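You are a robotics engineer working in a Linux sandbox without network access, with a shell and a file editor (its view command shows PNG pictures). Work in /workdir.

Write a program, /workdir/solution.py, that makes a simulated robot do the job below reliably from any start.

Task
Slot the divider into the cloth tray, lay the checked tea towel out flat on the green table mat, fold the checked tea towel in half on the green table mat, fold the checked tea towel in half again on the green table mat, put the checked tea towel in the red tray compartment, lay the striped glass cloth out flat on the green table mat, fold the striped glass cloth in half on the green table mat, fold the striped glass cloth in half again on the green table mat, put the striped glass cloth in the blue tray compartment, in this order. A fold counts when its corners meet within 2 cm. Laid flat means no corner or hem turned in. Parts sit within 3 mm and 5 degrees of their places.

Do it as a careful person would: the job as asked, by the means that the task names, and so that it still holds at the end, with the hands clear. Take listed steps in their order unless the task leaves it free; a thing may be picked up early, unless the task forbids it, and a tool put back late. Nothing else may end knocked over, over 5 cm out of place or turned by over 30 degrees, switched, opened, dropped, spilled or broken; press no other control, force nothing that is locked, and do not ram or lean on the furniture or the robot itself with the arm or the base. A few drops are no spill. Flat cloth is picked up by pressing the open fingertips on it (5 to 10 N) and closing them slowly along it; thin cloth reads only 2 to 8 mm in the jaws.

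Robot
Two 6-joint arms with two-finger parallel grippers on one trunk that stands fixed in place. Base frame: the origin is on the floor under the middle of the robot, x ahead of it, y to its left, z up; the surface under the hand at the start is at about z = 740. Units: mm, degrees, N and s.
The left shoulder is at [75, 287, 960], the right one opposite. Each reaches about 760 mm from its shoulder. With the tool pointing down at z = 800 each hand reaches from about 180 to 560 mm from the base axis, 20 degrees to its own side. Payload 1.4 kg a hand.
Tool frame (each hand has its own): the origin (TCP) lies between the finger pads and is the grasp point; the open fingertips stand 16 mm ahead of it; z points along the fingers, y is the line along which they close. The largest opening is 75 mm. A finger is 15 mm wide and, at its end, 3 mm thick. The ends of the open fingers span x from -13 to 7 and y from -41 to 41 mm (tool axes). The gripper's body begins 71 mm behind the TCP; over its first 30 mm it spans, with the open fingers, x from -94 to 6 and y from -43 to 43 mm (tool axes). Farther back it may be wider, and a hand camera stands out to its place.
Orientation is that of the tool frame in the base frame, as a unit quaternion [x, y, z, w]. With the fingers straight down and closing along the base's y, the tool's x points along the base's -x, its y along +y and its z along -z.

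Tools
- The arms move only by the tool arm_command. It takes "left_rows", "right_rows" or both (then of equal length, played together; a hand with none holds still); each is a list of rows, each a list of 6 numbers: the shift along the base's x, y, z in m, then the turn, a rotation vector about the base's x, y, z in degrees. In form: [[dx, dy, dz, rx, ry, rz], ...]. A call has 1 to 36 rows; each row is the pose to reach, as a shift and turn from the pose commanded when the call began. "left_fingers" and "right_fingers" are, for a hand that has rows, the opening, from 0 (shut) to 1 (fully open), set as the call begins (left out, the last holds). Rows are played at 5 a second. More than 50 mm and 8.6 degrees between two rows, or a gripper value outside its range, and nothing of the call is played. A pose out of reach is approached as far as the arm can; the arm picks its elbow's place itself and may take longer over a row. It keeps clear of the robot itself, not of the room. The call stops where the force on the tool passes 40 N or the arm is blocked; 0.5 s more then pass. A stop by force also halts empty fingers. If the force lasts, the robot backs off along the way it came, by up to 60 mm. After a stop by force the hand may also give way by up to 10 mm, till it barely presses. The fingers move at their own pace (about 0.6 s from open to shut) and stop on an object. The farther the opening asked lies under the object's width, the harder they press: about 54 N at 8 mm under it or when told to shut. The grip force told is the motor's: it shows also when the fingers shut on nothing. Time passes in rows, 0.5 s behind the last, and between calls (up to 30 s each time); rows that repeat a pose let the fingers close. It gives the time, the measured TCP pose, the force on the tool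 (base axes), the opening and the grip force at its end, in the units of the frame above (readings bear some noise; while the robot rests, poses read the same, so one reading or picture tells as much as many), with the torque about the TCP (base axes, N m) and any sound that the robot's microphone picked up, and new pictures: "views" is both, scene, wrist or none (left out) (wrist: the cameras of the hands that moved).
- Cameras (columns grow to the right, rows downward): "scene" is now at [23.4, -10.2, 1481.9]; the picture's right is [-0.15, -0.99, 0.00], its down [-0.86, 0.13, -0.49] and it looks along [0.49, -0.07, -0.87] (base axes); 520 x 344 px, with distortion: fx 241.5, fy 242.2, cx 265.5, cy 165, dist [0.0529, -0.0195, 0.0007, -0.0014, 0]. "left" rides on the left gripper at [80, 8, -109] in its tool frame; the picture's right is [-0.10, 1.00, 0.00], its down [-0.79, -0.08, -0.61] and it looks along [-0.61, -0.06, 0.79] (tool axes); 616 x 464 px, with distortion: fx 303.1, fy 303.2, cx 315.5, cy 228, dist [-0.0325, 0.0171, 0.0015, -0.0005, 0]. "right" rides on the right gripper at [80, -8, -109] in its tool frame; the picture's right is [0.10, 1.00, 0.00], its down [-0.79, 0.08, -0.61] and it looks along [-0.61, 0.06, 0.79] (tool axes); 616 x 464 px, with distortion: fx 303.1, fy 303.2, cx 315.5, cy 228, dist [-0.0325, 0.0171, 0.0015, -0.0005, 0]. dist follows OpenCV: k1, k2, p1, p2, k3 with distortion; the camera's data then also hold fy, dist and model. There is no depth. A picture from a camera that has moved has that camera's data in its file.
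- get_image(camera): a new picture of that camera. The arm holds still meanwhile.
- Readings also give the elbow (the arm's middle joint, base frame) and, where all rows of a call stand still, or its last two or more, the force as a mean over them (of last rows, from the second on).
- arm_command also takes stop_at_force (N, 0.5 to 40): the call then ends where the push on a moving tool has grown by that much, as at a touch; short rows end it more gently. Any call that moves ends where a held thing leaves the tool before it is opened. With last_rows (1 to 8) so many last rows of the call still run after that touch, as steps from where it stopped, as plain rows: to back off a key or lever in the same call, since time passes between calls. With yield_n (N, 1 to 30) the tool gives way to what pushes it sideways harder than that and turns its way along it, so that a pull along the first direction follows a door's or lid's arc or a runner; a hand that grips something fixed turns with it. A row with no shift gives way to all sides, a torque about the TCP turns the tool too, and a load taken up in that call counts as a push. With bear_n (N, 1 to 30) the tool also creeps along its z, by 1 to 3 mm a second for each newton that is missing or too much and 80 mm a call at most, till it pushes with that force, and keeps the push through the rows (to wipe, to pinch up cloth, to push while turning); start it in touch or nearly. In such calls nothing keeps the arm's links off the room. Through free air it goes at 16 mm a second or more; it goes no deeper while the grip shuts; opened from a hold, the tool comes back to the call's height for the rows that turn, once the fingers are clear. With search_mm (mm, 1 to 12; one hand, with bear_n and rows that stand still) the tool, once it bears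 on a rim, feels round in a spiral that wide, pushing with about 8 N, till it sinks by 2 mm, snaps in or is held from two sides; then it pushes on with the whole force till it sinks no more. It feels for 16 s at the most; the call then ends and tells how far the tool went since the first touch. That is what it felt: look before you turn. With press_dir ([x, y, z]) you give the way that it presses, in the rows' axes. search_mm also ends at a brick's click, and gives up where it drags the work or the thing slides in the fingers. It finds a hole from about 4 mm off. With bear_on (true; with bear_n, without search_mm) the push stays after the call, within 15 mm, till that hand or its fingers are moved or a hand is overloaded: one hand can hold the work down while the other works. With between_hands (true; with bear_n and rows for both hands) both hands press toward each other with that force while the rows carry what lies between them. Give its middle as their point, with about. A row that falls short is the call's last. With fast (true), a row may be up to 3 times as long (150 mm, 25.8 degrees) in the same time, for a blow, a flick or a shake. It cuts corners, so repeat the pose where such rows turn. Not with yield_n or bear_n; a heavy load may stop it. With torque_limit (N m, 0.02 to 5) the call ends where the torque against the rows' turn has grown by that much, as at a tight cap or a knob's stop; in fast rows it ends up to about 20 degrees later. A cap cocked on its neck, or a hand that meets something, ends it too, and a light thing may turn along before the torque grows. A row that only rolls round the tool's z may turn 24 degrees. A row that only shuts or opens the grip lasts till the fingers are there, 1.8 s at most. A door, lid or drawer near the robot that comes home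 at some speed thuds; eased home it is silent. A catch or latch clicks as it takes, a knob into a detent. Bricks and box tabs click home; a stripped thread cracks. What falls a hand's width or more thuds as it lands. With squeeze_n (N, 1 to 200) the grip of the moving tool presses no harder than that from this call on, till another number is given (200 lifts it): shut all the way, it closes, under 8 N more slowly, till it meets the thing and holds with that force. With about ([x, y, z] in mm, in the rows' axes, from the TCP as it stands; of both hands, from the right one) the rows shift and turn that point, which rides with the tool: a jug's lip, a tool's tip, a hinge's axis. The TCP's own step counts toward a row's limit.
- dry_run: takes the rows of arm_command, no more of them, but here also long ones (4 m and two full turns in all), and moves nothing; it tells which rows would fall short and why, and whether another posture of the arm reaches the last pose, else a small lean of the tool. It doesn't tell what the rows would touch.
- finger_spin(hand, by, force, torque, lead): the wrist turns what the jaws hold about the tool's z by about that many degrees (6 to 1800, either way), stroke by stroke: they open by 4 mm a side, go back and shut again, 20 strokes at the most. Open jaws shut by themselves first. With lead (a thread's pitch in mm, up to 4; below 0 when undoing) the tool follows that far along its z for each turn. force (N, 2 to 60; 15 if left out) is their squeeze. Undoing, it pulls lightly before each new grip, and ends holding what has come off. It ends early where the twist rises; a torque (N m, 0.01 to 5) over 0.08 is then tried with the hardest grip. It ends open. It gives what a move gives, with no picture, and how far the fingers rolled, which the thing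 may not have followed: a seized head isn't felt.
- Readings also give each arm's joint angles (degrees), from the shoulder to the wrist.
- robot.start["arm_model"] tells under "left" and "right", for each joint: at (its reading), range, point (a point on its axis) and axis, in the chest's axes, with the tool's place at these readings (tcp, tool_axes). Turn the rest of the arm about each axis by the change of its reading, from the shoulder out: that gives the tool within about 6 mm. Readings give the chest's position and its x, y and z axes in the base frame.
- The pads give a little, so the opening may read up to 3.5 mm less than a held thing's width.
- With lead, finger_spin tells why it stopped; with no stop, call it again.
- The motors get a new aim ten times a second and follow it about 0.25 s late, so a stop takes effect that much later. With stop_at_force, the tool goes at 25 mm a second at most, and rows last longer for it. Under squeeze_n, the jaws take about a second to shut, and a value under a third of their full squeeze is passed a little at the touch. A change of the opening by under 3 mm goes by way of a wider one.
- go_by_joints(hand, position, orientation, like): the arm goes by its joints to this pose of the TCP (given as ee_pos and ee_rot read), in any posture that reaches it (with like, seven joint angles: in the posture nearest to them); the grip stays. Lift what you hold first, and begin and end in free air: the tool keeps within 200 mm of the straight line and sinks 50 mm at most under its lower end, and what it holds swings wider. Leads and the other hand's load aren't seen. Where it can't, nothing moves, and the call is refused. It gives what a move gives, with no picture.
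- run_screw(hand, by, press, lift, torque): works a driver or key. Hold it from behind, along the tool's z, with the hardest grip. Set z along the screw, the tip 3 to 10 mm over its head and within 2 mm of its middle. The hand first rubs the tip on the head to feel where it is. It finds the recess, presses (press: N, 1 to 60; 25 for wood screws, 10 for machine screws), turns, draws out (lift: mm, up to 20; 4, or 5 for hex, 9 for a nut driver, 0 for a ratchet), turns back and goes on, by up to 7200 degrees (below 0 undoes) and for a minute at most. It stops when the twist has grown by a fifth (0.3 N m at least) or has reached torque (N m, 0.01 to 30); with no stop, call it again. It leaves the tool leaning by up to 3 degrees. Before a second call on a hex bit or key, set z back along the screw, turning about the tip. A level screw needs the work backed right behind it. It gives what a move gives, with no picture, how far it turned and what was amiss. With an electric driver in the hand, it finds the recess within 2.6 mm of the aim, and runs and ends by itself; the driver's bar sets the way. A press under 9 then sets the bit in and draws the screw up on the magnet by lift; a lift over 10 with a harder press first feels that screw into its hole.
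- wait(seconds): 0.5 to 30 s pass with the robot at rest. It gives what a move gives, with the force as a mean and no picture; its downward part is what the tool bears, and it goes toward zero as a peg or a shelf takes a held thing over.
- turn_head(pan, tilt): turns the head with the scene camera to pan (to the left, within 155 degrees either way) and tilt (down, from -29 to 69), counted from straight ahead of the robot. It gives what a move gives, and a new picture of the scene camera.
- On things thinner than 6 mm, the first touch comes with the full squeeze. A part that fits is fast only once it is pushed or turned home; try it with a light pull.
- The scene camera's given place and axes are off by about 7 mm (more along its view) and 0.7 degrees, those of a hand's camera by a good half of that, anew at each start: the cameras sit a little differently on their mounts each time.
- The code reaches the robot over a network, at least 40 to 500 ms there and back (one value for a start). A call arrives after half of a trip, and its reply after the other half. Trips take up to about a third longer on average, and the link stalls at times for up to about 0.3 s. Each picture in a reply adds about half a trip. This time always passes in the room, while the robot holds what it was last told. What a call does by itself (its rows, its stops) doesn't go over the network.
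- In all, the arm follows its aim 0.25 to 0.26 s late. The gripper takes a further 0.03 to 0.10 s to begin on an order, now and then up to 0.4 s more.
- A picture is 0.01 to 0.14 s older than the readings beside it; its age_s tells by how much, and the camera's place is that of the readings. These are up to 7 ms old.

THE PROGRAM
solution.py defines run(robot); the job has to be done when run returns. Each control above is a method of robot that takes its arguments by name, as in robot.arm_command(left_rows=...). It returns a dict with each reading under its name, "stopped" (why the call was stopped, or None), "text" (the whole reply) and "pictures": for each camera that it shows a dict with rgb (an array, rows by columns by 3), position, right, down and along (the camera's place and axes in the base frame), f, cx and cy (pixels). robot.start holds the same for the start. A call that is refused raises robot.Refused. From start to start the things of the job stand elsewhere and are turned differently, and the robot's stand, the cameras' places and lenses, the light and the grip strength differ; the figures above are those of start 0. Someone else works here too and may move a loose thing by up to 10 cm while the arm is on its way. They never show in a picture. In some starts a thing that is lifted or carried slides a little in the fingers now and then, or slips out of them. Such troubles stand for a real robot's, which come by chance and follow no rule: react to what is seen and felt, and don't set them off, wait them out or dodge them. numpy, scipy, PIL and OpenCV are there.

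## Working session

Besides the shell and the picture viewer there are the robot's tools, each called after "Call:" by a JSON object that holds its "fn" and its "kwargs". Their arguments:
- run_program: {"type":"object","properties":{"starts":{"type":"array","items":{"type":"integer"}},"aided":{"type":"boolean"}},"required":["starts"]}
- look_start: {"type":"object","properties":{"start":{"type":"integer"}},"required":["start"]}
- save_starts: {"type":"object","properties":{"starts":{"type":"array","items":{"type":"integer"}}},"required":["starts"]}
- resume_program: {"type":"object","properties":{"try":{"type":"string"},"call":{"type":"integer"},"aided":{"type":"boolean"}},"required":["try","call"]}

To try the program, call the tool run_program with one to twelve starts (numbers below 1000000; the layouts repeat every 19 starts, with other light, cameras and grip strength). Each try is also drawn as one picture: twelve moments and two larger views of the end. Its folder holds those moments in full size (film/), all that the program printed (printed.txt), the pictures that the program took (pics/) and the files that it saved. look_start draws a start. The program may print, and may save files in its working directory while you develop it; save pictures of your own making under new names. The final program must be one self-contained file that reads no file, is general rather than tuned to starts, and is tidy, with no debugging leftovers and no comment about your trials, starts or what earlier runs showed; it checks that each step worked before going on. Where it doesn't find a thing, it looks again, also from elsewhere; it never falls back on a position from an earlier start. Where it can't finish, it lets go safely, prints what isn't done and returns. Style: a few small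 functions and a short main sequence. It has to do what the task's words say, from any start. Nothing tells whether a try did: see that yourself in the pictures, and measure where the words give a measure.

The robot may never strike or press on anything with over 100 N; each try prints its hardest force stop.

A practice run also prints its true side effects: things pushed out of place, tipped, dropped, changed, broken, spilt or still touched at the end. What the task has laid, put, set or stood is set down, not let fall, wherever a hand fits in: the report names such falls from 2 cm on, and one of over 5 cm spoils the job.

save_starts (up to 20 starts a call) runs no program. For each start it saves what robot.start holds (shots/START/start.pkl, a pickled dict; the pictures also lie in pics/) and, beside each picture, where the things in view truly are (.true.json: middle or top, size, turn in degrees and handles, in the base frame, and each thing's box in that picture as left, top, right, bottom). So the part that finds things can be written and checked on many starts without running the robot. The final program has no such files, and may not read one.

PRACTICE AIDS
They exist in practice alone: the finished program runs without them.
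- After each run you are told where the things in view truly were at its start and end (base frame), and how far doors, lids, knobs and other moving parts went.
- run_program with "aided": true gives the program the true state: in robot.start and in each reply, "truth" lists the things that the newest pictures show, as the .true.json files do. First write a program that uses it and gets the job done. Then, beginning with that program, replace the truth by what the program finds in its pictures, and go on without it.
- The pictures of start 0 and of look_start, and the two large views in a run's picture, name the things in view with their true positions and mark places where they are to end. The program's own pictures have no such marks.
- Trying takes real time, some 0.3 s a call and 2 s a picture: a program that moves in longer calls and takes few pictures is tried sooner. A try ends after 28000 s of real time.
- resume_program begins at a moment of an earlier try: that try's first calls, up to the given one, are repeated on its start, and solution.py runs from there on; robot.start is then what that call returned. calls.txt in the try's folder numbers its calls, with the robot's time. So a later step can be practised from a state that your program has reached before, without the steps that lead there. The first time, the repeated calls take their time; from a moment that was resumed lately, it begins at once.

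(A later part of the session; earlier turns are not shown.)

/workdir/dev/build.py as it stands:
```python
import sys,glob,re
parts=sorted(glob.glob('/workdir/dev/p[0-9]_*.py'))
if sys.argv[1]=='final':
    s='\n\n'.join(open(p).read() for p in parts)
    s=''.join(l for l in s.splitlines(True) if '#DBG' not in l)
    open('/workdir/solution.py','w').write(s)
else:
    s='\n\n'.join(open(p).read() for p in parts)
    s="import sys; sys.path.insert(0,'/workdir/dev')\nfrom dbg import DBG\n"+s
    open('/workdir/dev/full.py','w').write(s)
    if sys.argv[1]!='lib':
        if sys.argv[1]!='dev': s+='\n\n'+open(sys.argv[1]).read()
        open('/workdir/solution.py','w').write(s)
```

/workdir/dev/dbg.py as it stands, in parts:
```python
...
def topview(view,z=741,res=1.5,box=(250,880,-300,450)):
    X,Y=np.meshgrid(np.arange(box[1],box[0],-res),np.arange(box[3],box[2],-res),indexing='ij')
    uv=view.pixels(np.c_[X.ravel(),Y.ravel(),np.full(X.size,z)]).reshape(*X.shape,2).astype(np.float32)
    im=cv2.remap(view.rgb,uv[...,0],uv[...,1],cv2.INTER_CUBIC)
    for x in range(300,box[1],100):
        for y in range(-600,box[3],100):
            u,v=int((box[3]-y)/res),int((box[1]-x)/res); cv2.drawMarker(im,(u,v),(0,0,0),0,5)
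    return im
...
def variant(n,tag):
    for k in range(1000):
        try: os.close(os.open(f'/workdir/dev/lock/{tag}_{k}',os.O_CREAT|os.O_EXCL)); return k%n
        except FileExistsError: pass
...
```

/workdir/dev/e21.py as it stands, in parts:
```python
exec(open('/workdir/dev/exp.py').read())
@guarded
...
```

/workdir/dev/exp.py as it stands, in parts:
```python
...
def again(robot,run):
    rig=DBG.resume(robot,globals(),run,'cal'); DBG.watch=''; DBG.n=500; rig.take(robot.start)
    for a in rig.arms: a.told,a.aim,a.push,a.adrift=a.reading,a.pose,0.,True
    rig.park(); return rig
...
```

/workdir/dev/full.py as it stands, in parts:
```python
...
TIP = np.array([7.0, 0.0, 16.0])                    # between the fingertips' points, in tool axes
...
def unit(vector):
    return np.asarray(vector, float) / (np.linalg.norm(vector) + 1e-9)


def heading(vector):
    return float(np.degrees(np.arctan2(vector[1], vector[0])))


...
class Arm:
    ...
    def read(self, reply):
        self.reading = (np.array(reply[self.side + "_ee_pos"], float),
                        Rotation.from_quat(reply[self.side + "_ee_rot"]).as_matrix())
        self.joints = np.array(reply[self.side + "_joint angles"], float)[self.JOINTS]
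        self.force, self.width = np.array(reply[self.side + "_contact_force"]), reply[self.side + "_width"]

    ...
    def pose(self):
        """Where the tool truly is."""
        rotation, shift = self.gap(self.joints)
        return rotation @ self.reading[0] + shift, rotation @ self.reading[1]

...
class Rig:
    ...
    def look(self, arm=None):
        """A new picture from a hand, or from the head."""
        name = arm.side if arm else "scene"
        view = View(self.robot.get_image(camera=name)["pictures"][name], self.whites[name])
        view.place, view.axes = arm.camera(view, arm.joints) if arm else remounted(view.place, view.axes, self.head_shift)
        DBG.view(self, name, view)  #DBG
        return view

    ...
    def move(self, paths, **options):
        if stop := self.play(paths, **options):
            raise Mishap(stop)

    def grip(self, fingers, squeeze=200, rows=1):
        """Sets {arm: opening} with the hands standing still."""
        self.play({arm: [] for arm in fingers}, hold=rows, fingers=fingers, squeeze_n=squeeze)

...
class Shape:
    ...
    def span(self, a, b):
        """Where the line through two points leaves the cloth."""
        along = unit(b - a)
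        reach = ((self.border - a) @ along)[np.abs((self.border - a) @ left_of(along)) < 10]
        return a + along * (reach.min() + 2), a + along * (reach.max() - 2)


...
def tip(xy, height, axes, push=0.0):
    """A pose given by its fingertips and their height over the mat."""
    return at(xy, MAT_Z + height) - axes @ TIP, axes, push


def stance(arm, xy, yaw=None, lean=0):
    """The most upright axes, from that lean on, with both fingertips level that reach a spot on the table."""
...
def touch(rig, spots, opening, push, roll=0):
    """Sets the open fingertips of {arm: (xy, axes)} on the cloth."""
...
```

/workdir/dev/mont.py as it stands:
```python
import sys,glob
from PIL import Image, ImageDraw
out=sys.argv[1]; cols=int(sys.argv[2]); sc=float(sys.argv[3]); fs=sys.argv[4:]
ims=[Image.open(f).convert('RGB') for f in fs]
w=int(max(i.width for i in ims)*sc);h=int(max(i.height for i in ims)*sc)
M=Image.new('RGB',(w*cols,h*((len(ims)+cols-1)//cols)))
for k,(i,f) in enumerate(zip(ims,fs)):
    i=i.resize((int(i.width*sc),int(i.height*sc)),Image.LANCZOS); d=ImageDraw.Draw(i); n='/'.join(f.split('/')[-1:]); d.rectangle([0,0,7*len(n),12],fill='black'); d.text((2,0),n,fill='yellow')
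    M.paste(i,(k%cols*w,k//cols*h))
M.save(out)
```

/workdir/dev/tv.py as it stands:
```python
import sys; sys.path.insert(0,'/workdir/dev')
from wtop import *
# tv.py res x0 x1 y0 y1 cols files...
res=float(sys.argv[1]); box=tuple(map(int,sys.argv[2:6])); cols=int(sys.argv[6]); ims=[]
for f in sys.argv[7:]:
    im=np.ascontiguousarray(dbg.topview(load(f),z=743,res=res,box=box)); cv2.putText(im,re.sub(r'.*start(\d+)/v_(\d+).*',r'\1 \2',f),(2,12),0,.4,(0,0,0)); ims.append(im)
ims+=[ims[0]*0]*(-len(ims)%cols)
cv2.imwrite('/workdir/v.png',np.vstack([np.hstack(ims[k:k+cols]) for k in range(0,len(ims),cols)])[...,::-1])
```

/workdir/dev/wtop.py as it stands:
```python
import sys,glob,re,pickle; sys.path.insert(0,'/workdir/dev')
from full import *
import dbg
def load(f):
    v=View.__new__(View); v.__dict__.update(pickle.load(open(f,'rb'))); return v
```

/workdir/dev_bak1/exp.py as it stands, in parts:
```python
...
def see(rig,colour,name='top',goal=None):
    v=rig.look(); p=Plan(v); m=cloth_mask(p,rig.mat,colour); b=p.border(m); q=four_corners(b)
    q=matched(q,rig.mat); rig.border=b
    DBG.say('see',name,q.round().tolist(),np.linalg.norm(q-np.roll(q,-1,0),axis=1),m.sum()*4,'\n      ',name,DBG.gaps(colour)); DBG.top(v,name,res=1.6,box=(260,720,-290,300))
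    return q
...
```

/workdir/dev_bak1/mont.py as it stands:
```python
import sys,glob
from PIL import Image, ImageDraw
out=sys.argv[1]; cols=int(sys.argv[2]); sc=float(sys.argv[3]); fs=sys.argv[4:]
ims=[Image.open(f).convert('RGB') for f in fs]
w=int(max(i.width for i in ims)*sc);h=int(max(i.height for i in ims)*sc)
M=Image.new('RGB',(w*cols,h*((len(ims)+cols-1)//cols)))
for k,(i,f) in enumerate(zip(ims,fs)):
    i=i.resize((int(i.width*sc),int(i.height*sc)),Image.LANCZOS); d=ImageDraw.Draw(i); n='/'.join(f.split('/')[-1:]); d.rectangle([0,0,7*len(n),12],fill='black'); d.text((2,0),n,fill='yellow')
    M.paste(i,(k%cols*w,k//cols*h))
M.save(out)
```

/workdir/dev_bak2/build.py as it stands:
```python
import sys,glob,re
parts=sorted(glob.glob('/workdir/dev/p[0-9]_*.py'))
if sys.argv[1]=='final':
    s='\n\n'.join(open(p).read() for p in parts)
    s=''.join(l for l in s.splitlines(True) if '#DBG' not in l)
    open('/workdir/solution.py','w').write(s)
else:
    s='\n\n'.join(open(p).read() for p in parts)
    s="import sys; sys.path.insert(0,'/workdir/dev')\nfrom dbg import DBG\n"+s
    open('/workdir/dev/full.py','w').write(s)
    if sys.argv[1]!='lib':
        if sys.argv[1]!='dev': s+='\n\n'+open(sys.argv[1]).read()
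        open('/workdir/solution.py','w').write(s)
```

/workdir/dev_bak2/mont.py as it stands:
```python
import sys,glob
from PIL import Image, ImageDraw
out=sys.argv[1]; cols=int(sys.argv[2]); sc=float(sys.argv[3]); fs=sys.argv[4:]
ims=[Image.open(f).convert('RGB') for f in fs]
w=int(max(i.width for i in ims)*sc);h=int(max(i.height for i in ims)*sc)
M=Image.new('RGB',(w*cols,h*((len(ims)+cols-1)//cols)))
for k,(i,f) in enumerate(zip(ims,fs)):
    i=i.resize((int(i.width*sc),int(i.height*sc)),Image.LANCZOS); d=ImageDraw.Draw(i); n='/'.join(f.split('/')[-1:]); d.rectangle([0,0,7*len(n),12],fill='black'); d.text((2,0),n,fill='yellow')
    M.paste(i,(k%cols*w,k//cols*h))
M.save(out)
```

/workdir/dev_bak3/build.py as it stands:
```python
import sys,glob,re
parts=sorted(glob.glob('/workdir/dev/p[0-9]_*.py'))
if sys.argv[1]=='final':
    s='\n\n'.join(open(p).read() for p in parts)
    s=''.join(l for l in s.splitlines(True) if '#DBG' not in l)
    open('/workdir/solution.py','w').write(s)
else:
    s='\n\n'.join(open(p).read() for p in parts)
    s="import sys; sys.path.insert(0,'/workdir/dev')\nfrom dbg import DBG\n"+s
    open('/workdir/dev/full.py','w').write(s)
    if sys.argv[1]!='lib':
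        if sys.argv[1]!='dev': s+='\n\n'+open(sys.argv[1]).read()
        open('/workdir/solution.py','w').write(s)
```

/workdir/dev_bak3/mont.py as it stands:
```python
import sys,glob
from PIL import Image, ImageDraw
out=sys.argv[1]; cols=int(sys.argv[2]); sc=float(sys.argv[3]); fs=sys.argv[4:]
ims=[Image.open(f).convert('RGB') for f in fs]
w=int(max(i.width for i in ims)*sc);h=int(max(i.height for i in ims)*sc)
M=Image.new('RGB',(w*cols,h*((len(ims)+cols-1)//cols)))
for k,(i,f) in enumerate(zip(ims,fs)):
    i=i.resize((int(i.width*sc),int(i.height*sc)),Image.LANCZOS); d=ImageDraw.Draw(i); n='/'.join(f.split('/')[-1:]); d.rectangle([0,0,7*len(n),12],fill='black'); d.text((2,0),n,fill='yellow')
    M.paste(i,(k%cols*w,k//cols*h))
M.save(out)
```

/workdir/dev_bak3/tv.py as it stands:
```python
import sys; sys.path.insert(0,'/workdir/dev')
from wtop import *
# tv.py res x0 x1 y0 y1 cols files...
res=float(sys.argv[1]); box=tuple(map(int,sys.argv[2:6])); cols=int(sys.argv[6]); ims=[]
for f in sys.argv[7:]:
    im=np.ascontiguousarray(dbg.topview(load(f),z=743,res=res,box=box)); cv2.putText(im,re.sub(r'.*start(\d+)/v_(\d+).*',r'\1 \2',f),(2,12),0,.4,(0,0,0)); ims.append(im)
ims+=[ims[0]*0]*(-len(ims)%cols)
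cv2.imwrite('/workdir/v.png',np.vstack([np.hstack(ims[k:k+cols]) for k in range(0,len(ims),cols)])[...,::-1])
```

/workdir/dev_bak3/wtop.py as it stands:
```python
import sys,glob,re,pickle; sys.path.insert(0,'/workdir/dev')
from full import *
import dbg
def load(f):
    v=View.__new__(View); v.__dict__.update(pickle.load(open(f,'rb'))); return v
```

```bash
cd /workdir; cat > dev/lg.sh <<'EOF'
#!/bin/bash
# lg.sh RUN [regex]
for d in $(ls -d /workdir/runs/$1_*); do echo "== ${d##*/}"; grep -hE "${2:-flat\?|FOLD|MISHAP|CRASH}" $d/log.txt | sed -E 's/\.[0-9]?([] ])/\1/g; s/  */ /g; s/\[ /[/g; s/ \]/]/g' | cut -c1-140; done
EOF
chmod +x dev/lg.sh; dev/lg.sh 047; python3 dev/rows.py 047 '_half|_quarter|_put|_slid' 0.8
```

```text
== 047_start135
[77 113s] flat? red on 0.00 area 0.29 [203 124 221 221] [178 165 158 189] [100 234] 7.81 False
[87 140s] flat? red on 0.99 area 0.63 [137 137 74 64] [260 254 320 248] [-26 2] -2.92 False
[99 174s] flat? red on 0.56 area 0.52 [141 141 108 108] [296 207 310 230] [-32 246] -38.17 False
[99 174s] MISHAP hang a spot on the cloth is out of reach
[102 178s] flat? red on 0.56 area 0.52 [138 138 108 108] [295 207 308 234] [-35 247] -37 False
[114 212s] flat? red on 0.50 area 0.39 [223 223 85 37] [366 128 262 251] [18 317] -6.71 False
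[126 248s] flat? red on 0.50 area 0.41 [255 255 62 32] [389 105 247 287] [-23 267] -30.54 False
[136 276s] flat? red on 0.68 area 0.38 [177 135 135 177] [410 278 183 148] [22 215] 45.37 False
[148 307s] MISHAP hang the fingers catch too little cloth
[153 314s] flat? red on 0.67 area 0.36 [32 202 202 178] [354 210 182 137] [-73 160] 20.88 False
[154 319s] MISHAP hang out of reach
[159 325s] flat? red on 0.67 area 0.36 [172 140 65 172] [346 211 186 136] [72 218] 24.77 False
[171 361s] flat? red on 0.99 area 0.65 [177 6 42 177] [396 300 346 117] [113 1] 22.99 False
[183 394s] flat? red on 1.00 area 0.85 [81 7 9 81] [349 304 395 234] [-5 -8] -0 True
[195 428s] flat? red on 1.00 area 0.98 [23 12 12 23] [394 309 382 281] [16 -12] 1 False
[202 440s] flat? red on 1.00 area 1.02 [14 3 5 14] [385 312 399 307] [4 -5] -0.85 True
[209 455s] flat? red on 1.00 area 1.03 [7 3 3 7] [405 310 398 308] [2 -2] -1.89 True
[228 504s] FOLD half area 1.10 [1 2 3 3] out [12 16] [226 312 202 302] [478 -50] 2.48
[246 548s] FOLD quarter area 1.21 [9 -0 -0 9] out [16 17] [220 153 199 144] [419 -51] 4.06
[258 576s] FOLD slid area 1.25 [4 -3 -3 4] out [20 14] [202 148 212 175] [591 -128] 4.21
[279 612s] flat? blue on 0.00 area 0.62 [76 78 78 70] [204 190 236 208] [-65 377] 8.69 False
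[289 642s] flat? blue on 1.00 area 0.74 [61 60 56 61] [245 276 210 205] [73 16] -36.58 False
[289 642s] MISHAP hang a spot on the cloth is out of reach
[292 645s] flat? blue on 1.00 area 0.74 [96 8 71 96] [246 277 212 197] [45 -25] -33.48 False
[304 672s] MISHAP hang the fingers catch too little cloth
[308 678s] flat? blue on 1.00 area 0.77 [60 60 60 60] [244 282 207 211] [68 12] -37.78 False
[308 678s] MISHAP hang a spot on the cloth is out of reach
[311 682s] flat? blue on 1.00 area 0.77 [60 59 59 60] [243 280 200 220] [68 13] -37.43 False
[323 711s] MISHAP hang the fingers catch too little cloth
[327 717s] flat? blue on 1.00 area 0.77 [59 66 66 59] [243 278 196 223] [63 13] -36.71 False
[327 717s] MISHAP hang a spot on the cloth is out of reach
[330 720s] flat? blue on 1.00 area 0.77 [59 66 66 59] [249 281 196 217] [63 13] -36.83 False
[337 734s] MISHAP hang out of reach
[342 741s] flat? blue on 1.00 area 0.77 [79 32 47 79] [261 282 196 215] [44 -11] -35.32 False
[342 741s] MISHAP hang a spot on the cloth is out of reach
[345 744s] flat? blue on 1.00 area 0.77 [58 67 67 58] [249 282 196 222] [63 13] -36.94 False
[346 748s] MISHAP hang out of reach
[351 754s] flat? blue on 1.00 area 0.77 [59 66 66 59] [251 281 195 221] [63 13] -36.86 False
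[351 754s] MISHAP hang a spot on the cloth is out of reach
[354 758s] flat? blue on 1.00 area 0.77 [79 33 47 79] [258 280 196 217] [45 -11] -35 False
[361 772s] MISHAP hang out of reach
[366 778s] flat? blue on 1.00 area 0.78 [79 28 50 79] [259 281 198 217] [40 -13] -33.79 False
[366 778s] MISHAP hang a spot on the cloth is out of reach
[369 781s] flat? blue on 1.00 area 0.78 [60 62 62 60] [251 283 198 223] [58 12] -35 False
[370 785s] MISHAP hang out of reach
[375 790s] flat? blue on 1.00 area 0.78 [78 27 50 78] [258 283 200 218] [40 -12] -33.59 False
[375 790s] MISHAP hang a spot on the cloth is out of reach
[376 793s] CRASH Traceback (most recent call last):
== 047_start136
[77 125s] flat? red on 0.00 area 0.30 [244 120 178 244] [158 140 201 196] [193 240] -2.66 False
[87 154s] flat? red on 0.99 area 0.68 [100 100 58 81] [258 306 328 240] [-24 -13] -6.23 False
[105 204s] flat? red on 1.00 area 0.89 [27 11 47 47] [377 302 349 274] [6 -10] -1.01 True
[117 239s] flat? red on 1.00 area 0.91 [38 15 13 21] [357 291 395 306] [-3 -15] 2.25 False
[129 275s] flat? red on 1.00 area 1.01 [9 5 8 9] [390 308 393 302] [-6 -10] 1.87 True
[136 291s] flat? red on 1.00 area 1.03 [6 3 8 8] [403 314 394 304] [-6 -11] 1.17 True
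[155 343s] FOLD half area 1.10 [1 0 0 -2] out [10 14] [222 303 213 313] [475 -64] 3.34
[173 392s] FOLD quarter area 1.10 [2 0 5 5] out [7 13] [202 153 204 155] [417 -70] 3.4
[185 421s] FOLD slid area 1.13 [2 0 5 5] out [11 14] [206 151 199 158] [602 -136] 2.11
[206 465s] flat? blue on 0.00 area 0.53 [101 93 49 101] [226 176 222 180] [-31 306] -5.98 False
[216 496s] flat? blue on 1.00 area 0.90 [20 5 42 42] [269 288 263 227] [13 50] -13.01 False
[228 533s] flat? blue on 1.00 area 1.02 [6 2 8 8] [285 287 291 276] [5 -2] -0.76 True
[247 584s] FOLD half area 1.10 [0 3 3 3] out [7 12] [166 277 140 279] [473 -54] 1.94
[265 632s] FOLD quarter area 1.19 [5 5 6 6] out [17 14] [161 139 145 139] [408 -53] 2.34
== 047_start137
[77 112s] flat? red on 0.00 area 0.30 [247 122 181 247] [154 140 204 195] [194 237] -2.39 False
[87 140s] flat? red on 1.00 area 0.76 [74 47 57 77] [363 256 344 242] [-27 -50] 0.89 False
[99 174s] flat? red on 1.00 area 1.01 [8 4 8 8] [392 307 388 303] [18 -8] -0.43 False
[106 187s] flat? red on 1.00 area 1.03 [7 3 5 7] [394 309 394 304] [6 -1] -0.17 True
[125 237s] FOLD half area 1.10 [1 -0 -1 -1] out [9 13] [221 304 206 303] [488 -58] 1.28
[143 282s] FOLD quarter area 1.16 [5 5 1 1] out [15 12] [211 145 195 163] [423 -59] 1.84
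[155 309s] FOLD slid area 1.20 [1 1 2 2] out [16 14] [214 153 205 170] [594 -139] 1.55
[176 346s] flat? blue on 0.00 area 0.52 [105 87 50 105] [219 172 230 179] [-31 303] -6.17 False
[186 376s] flat? blue on 1.00 area 0.88 [18 6 39 46] [275 278 254 237] [8 53] -13.96 False
[198 411s] flat? blue on 1.00 area 1.02 [8 2 9 9] [279 278 277 280] [6 -5] 0.08 True
[205 423s] flat? blue on 1.00 area 1.03 [8 1 6 8] [277 280 282 278] [6 -5] -0.16 True
[224 470s] FOLD half area 1.10 [0 0 3 3] out [5 12] [160 275 144 264] [477 -63] 3.39
[242 516s] FOLD quarter area 1.12 [3 1 8 8] out [8 11] [163 137 146 139] [411 -71] -0.12
== 047_start138
[77 100s] flat? red on 0.00 area 0.30 [203 123 220 220] [177 166 155 191] [100 236] 9.34 False
[87 127s] flat? red on 0.99 area 0.69 [98 98 62 75] [256 312 317 249] [-27 -10] -5 False
[99 160s] flat? red on 1.00 area 0.77 [76 98 95 8] [306 295 305 295] [6 82] 1 False
[111 190s] flat? red on 1.00 area 0.69 [78 40 123 123] [315 268 244 319] [-6 -73] 9 False
[123 222s] flat? red on 1.00 area 0.99 [9 16 16 9] [389 295 393 301] [0 10] -7.81 False
[130 233s] flat? red on 1.00 area 1.00 [8 5 9 9] [383 304 399 297] [-5 1] -1 True
[137 246s] flat? red on 1.00 area 1.01 [8 4 7 8] [382 301 399 300] [-8 3] -1.81 False
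[144 259s] flat? red on 1.00 area 1.02 [5 6 6 5] [398 301 394 304] [-2 -2] -1.13 True
[163 303s] FOLD half area 1.09 [0 7 7 1] out [17 6] [206 302 201 315] [470 -39] 0.64
[181 346s] FOLD quarter area 1.21 [12 12 4 4] out [22 18] [224 150 197 150] [421 -41] -5.14
[193 372s] FOLD slid area 1.24 [12 12 5 5] out [23 19] [230 156 188 150] [625 -113] 2.98
[214 405s] flat? blue on 0.01 area 0.54 [93 90 49 93] [232 163 236 183] [-37 304] -4.67 False
[224 433s] flat? blue on 1.00 area 0.88 [22 4 40 40] [264 285 252 237] [38 31] -10.36 False
[236 466s] flat? blue on 1.00 area 0.91 [6 8 39 39] [287 280 253 248] [12 -12] 1 True
[254 507s] flat? blue on 1.00 area 0.87 [19 14 31 31] [274 258 246 257] [-9 3] -0.84 True
[266 538s] flat? blue on 1.00 area 0.85 [31 31 26 27] [244 263 246 250] [21 21] -2.57 False
[284 577s] flat? blue on 1.00 area 0.84 [30 30 24 20] [246 256 249 250] [-10 12] -4.12 False
[296 606s] flat? blue on 1.00 area 0.85 [30 30 26 16] [254 254 245 254] [29 25] -0.63 False
[314 645s] flat? blue on 1.00 area 0.85 [34 34 16 33] [240 242 268 253] [-10 1] -3.52 False
[326 675s] flat? blue on 1.00 area 0.93 [33 12 15 33] [249 258 277 261] [16 -25] -3 False
[338 703s] flat? blue on 1.00 area 0.94 [38 8 10 38] [239 262 278 270] [-12 1] -0.12 True
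[350 734s] flat? blue on 1.00 area 0.91 [74 3 11 74] [189 280 285 273] [10 -26] -6.86 False
[362 763s] flat? blue on 1.00 area 0.92 [53 11 11 53] [211 264 289 279] [-7 -1] 1.94 True
[374 795s] flat? blue on 1.00 area 0.85 [94 11 16 94] [164 263 288 285] [9 -51] -9.96 False
[386 825s] flat? blue on 1.00 area 0.94 [53 8 12 53] [216 263 280 275] [-4 0] 1.44 True
[396 854s] CRASH Traceback (most recent call last):
== 047_start139
[77 110s] flat? red on 0.00 area 0.30 [202 122 218 218] [178 169 156 191] [104 236] 7.63 False
[87 138s] flat? red on 0.99 area 0.68 [102 102 65 80] [280 313 313 229] [-26 -8] -6 False
[99 172s] flat? red on 1.00 area 1.02 [15 4 8 15] [389 306 392 304] [3 -8] 0.82 True
[106 186s] flat? red on 1.00 area 1.05 [4 1 7 7] [395 313 399 308] [5 -11] 0 True
[125 235s] FOLD half area 1.11 [-1 2 7 7] out [13 12] [208 303 197 300] [482 -63] 0.52
[143 280s] FOLD quarter area 1.18 [3 3 -0 2] out [15 10] [199 154 205 169] [425 -62] 0.07
[155 307s] FOLD slid area 1.21 [2 2 -1 -0] out [19 11] [198 155 198 182] [606 -119] 1.09
[176 343s] flat? blue on 0.00 area 0.52 [106 91 50 106] [210 172 226 179] [-30 304] -6 False
[186 372s] flat? blue on 1.00 area 0.92 [15 5 40 40] [284 281 256 239] [16 47] -14.04 False
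[198 405s] flat? blue on 1.00 area 1.04 [7 2 5 7] [272 280 284 274] [4 -1] 0.52 True
[217 452s] FOLD half area 1.11 [-0 0 2 2] out [7 12] [162 273 144 276] [481 -42] 3.96
[235 500s] FOLD quarter area 1.14 [1 1 12 12] out [5 14] [161 142 133 137] [410 -51] 2.17
== 047_start140
[77 96s] flat? red on 0.00 area 0.30 [243 119 180 243] [160 142 204 191] [190 242] -1.53 False
[87 122s] flat? red on 0.99 area 0.62 [117 117 70 68] [238 245 311 266] [-24 -11] -10.12 False
[99 154s] flat? red on 1.00 area 0.95 [45 45 20 11] [389 240 373 304] [31 18] -4 False
[111 184s] flat? red on 1.00 area 0.98 [11 35 35 11] [394 299 352 289] [-4 19] -2 False
[123 216s] flat? red on 1.00 area 1.01 [10 6 8 10] [390 303 396 299] [5 -9] 0.64 True
[130 228s] flat? red on 1.00 area 1.01 [8 4 8 8] [392 306 399 303] [5 -9] 0.65 True
[149 275s] FOLD half area 1.08 [2 0 0 -0] out [8 14] [222 308 208 307] [493 -64] 2.05
[167 316s] FOLD quarter area 1.10 [3 1 6 6] out [8 16] [212 149 200 154] [425 -68] 2.2
[179 342s] FOLD slid area 1.13 [2 0 5 5] out [13 16] [221 146 202 163] [624 -131] 1.34
[200 374s] flat? blue on 0.00 area 0.52 [104 93 49 104] [228 172 224 177] [-34 303] -5.35 False
[210 401s] flat? blue on 1.00 area 0.84 [25 4 66 66] [274 284 225 236] [6 43] -8.89 False
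[222 433s] flat? blue on 1.00 area 1.00 [9 3 9 9] [277 276 280 279] [9 -8] 2.14 True
[229 446s] flat? blue on 1.00 area 1.02 [7 3 7 7] [279 280 287 282] [6 -6] 1.65 True
[248 490s] FOLD half area 1.04 [4 9 9 9] out [9 9] [163 252 138 273] [485 -58] 3.72
[266 534s] FOLD quarter area 1.12 [7 7 8 8] out [11 15] [155 139 139 124] [411 -78] -4.64
(1412, 1296)
```

View /workdir/v.png

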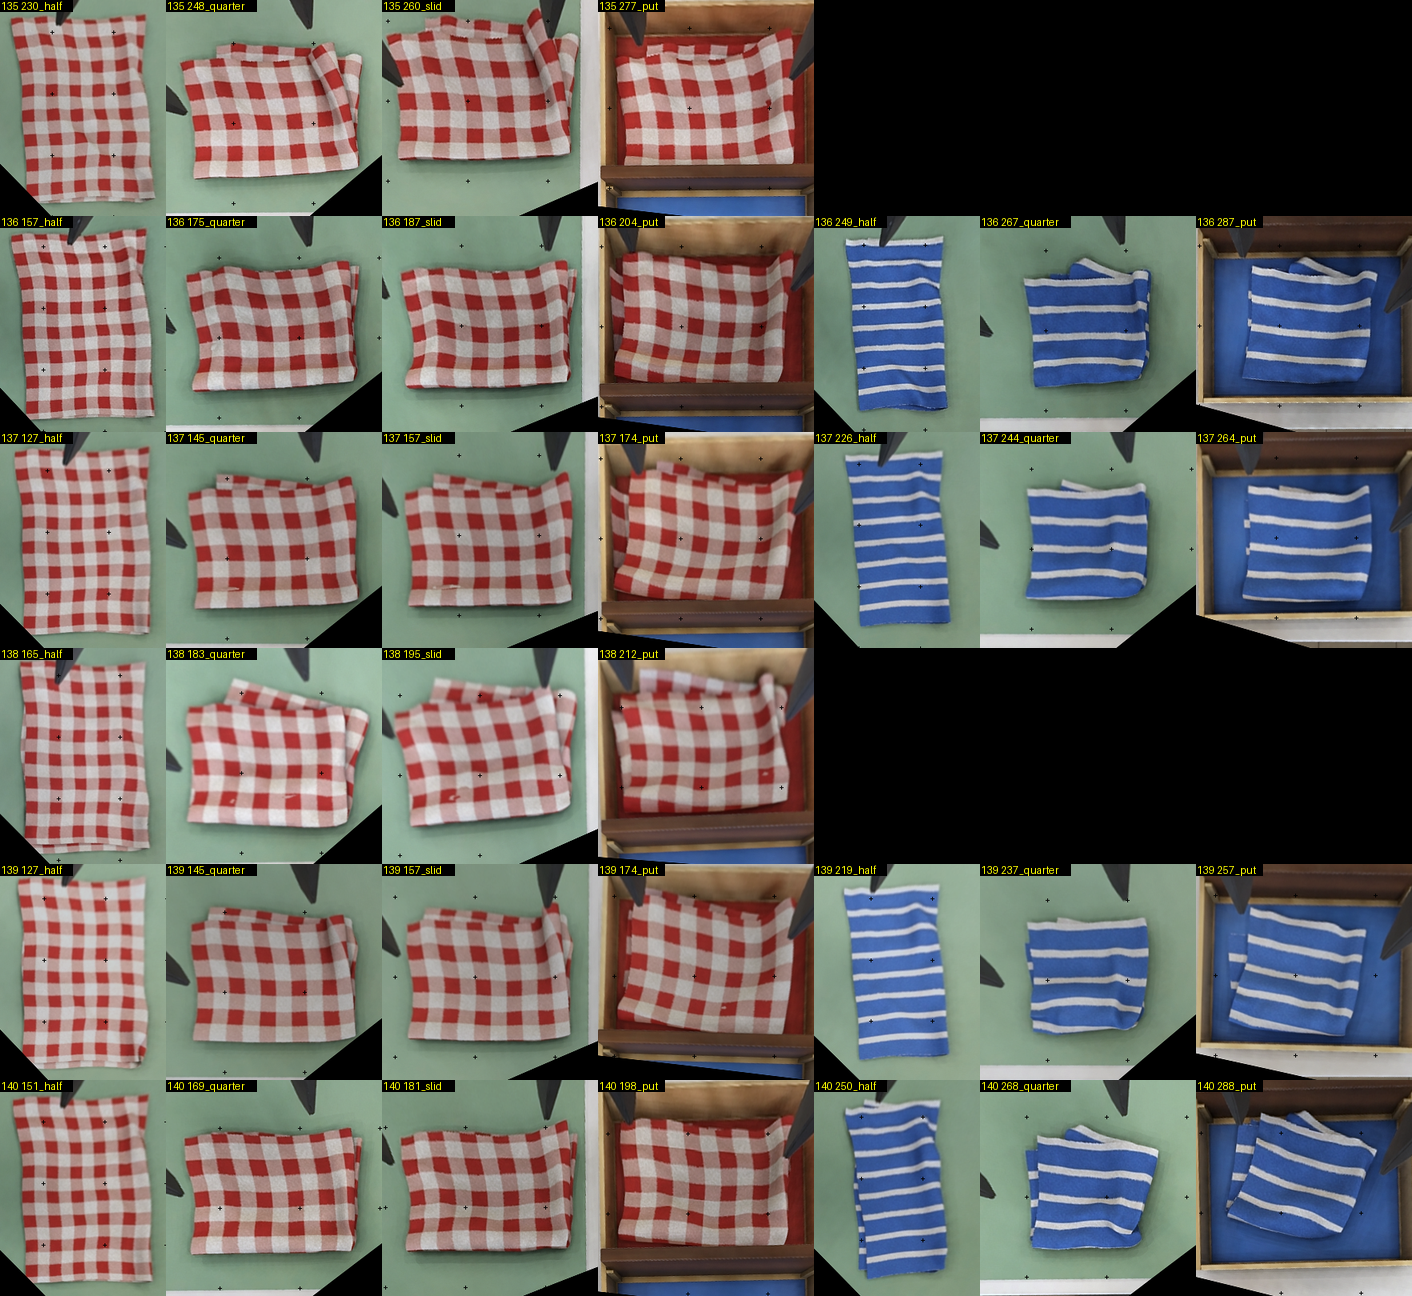

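```bash
cd /workdir; dev/lg.sh 040 'FOLD half'; python3 dev/rows.py 047 '_w_pinch' 0.8
```

```text
== 040_start129
[130 269s] FOLD half area 1.08 [9 10 10 3] out [22 6] [186 300 194 302] [484 -60] -0.39
[207 469s] FOLD half area 1.05 [1 5 5 3] out [4 6] [152 287 137 276] [464 -40] 2.04
== 040_start130
[136 244s] FOLD half area 1.10 [-0 6 6 -0] out [19 9] [200 316 199 311] [477 -55] 0.76
== 040_start131
[122 240s] FOLD half area 1.05 [14 14 9 9] out [19 6] [173 330 187 296] [493 -73] -1.36
[233 514s] FOLD half area 1.08 [1 3 3 3] out [14 5] [146 285 142 278] [474 -61] 3.88
== 040_start132
[140 260s] FOLD half area 1.89 [14 5 5 4] out [30 103] [317 312 387 311] [495 -20] 2.95
== 040_start133
[147 250s] FOLD half area 1.04 [5 13 13 9] out [18 6] [196 322 194 300] [477 -61] 4.27
[224 429s] FOLD half area 1.09 [0 4 6 6] out [9 8] [149 285 140 270] [467 -54] 2.1
== 040_start134
[122 219s] FOLD half area 1.07 [11 11 11 5] out [22 6] [180 326 186 296] [485 -47] 0.27
(960, 1824)
```

View /workdir/v.png

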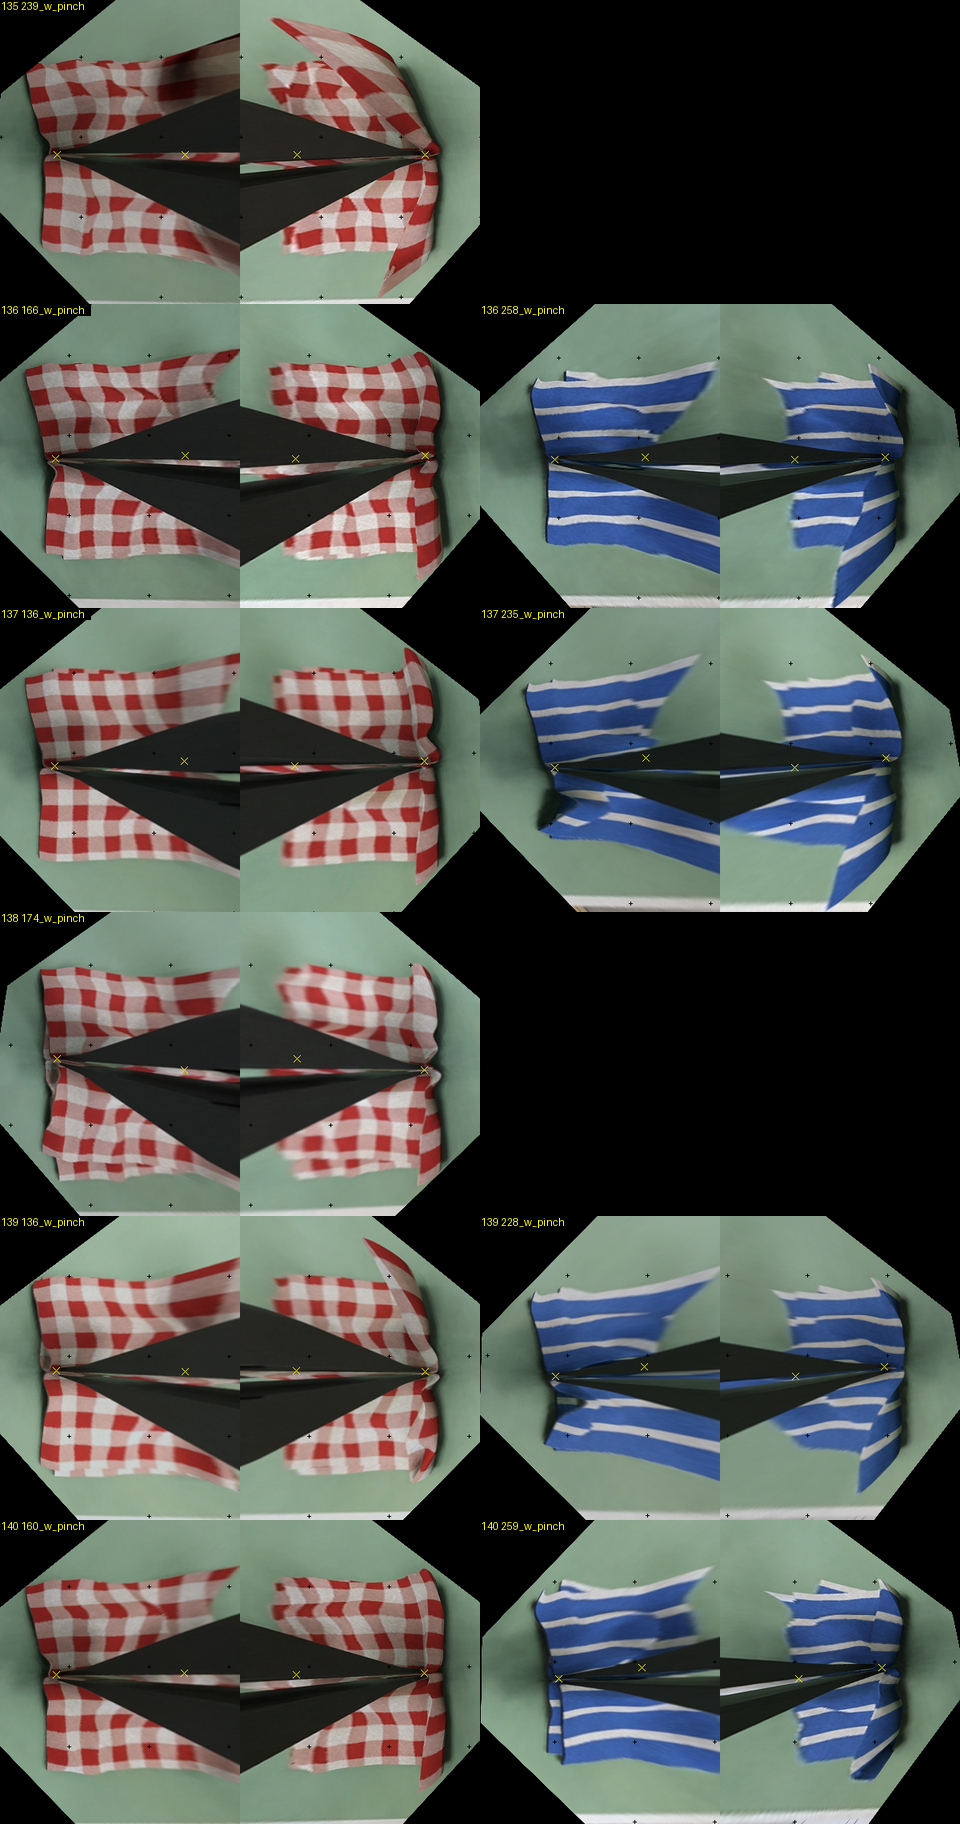

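```bash
cd /workdir; cat > dev/e22.py <<'EOF'
exec(open('/workdir/dev/exp.py').read())
def wt(rig,a,c):
    import dbg
    return dbg.topview(rig.look(a),z=743,res=.5,box=(int(c[0])-70,int(c[0])+50,int(c[1])-110,int(c[1])+110))
@guarded
def run(robot):
    V=DBG.variant(99,'q'); rig=again(robot,'040_start134'); L,R=rig.arms; DBG.say('VARIANT',V)
    colour='red'; size=(300,400)
    for n,(a,o,push) in enumerate([(R,44,7),(L,44,7),(R,28,7),(L,28,7),(R,44,11),(L,44,11)]):
        shape=see(rig,colour); corners=shape.corners
        near,far=shape.span(corners[2:].mean(0),corners[:2].mean(0)); along=unit(far-near)
        xy=far-24*along if a is R else near+26*along; ax=stance(a,xy,heading(along),30 if a is R else 24)
        rig.move({a:[tip(xy,75,ax)]},fingers={a:o},hold=2); ims=[wt(rig,a,xy)]
        touch(rig,{a:(xy,ax)},o,push); ims.append(wt(rig,a,xy)); rig.look(); t0=a.pose[0]+a.pose[1]@TIP
        rig.grip({a:0},squeeze=6,rows=6); rig.grip({a:0},squeeze=50); ims.append(wt(rig,a,xy)); rig.look(); t1=a.pose[0]+a.pose[1]@TIP
        DBG.say('PINCH',a.side,o,push,xy,t0[:2]-xy,t1[:2]-xy,a.width); DBG.img('p',np.hstack(ims))
        rig.grip({a:o},rows=3)
EOF
python3 dev/build.py dev/e22.py
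```

```text
(no output)
```

Call:
{"fn": "resume_program", "kwargs": {"try": "040_start134", "call": 105}}

```text
start 134: the program ran to its end; ended at 301 s after 87 calls; force stops 0; side effects: checked towel is still touched; picture: runs/048_start134/film.png
truly, at the start (base frame, mm): cloth tray middle [502.0, -422.0, 760.0], turned -91.0 degrees; tray divider middle [465.0, -266.0, 766.0], turned -3.0 degrees; checked tea towel middle [607.0, 301.0, 754.0]; green table mat top [575.0, -30.0, 741.0], turned -90.0 degrees; red tray compartment top [600.0, -423.0, 746.0], turned -91.0 degrees; striped glass cloth middle [398.0, 305.0, 750.0]; blue tray compartment top [404.0, -420.0, 746.0], turned -91.0 degrees; lemon curd jar middle [385.0, -660.0, 766.0], turned -90.0 degrees; plum jam jar middle [375.0, -755.0, 766.0], turned -90.0 degrees; shortbread box middle [505.0, -660.0, 756.0], turned 3.0 degrees; fudge box middle [490.0, -750.0, 755.0], turned -4.0 degrees
truly, at the end (base frame, mm): cloth tray middle [502.0, -422.0, 760.0], turned -91.0 degrees; tray divider middle [502.0, -422.0, 772.0], turned -91.0 degrees; checked tea towel middle [471.0, -40.0, 745.0]; green table mat top [575.0, -30.0, 741.0], turned -90.0 degrees; red tray compartment top [600.0, -423.0, 746.0], turned -91.0 degrees; striped glass cloth middle [398.0, 303.0, 750.0]; blue tray compartment top [404.0, -420.0, 746.0], turned -91.0 degrees; lemon curd jar middle [385.0, -660.0, 766.0], turned -90.0 degrees; shortbread box middle [505.0, -660.0, 756.0], turned 3.0 degrees; plum jam jar middle [375.0, -755.0, 766.0], turned -90.0 degrees
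```

```bash
cd /workdir; grep -hE 'PINCH|CRASH' runs/048*/log.txt; python3 dev/mont.py v.png 1 1 runs/048*/x_*_p.png
```

```text
[516 194s] PINCH right 44 7 [602.  -29.3] [-4.5 -2.5] [-3.8 -2.5] 2.5
[530 214s] PINCH left 44 7 [357.7 -32. ] [-3.3  4.2] [-0.2  2.3] 2.2
[544 233s] PINCH right 28 7 [604.2 -27.8] [-4.3 -1.5] [-2.7 -1.1] 2.2
[558 256s] PINCH left 28 7 [361.5 -35.2] [-3.1  4.9] [-0.9  4. ] 2.0
[572 278s] PINCH right 44 11 [602.  -30.5] [-5.5 -1.2] [-4.8  2.1] 7.9
[586 299s] PINCH left 44 11 [350.  -37.5] [-3.9  4.6] [-2.4  4. ] 2.7
```

View /workdir/v.png

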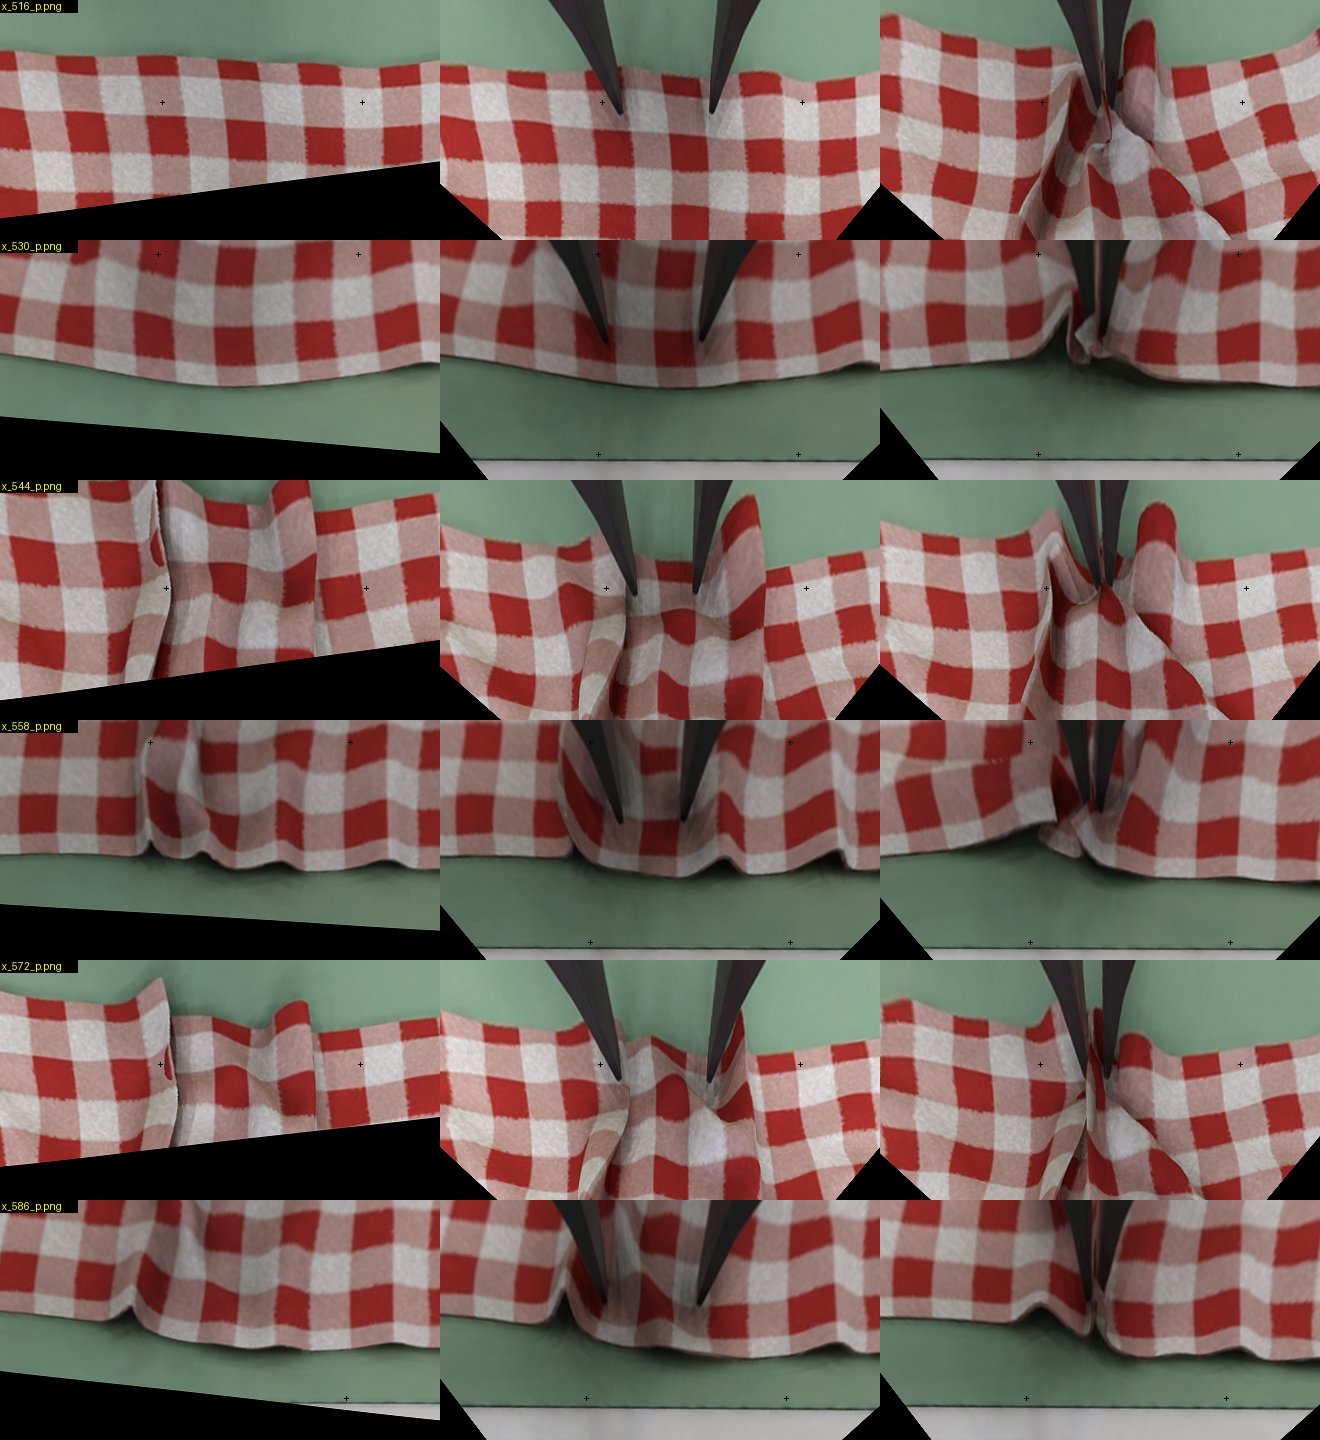

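```bash
cd /workdir; ls runs/048*/ | grep 'v_5[0-3].*scene'; python3 dev/tv.py 1.2 290 690 -270 210 3 runs/048*/v_50[0-9]_scene* runs/048*/v_51[0-9]_scene* runs/048*/v_52[0-9]_scene* runs/048*/v_530_scene*
```

```text
v_505_scene.pkl
v_512_scene.pkl
v_516_scene.pkl
v_519_scene.pkl
v_526_scene.pkl
v_530_scene.pkl
v_533_scene.pkl
```

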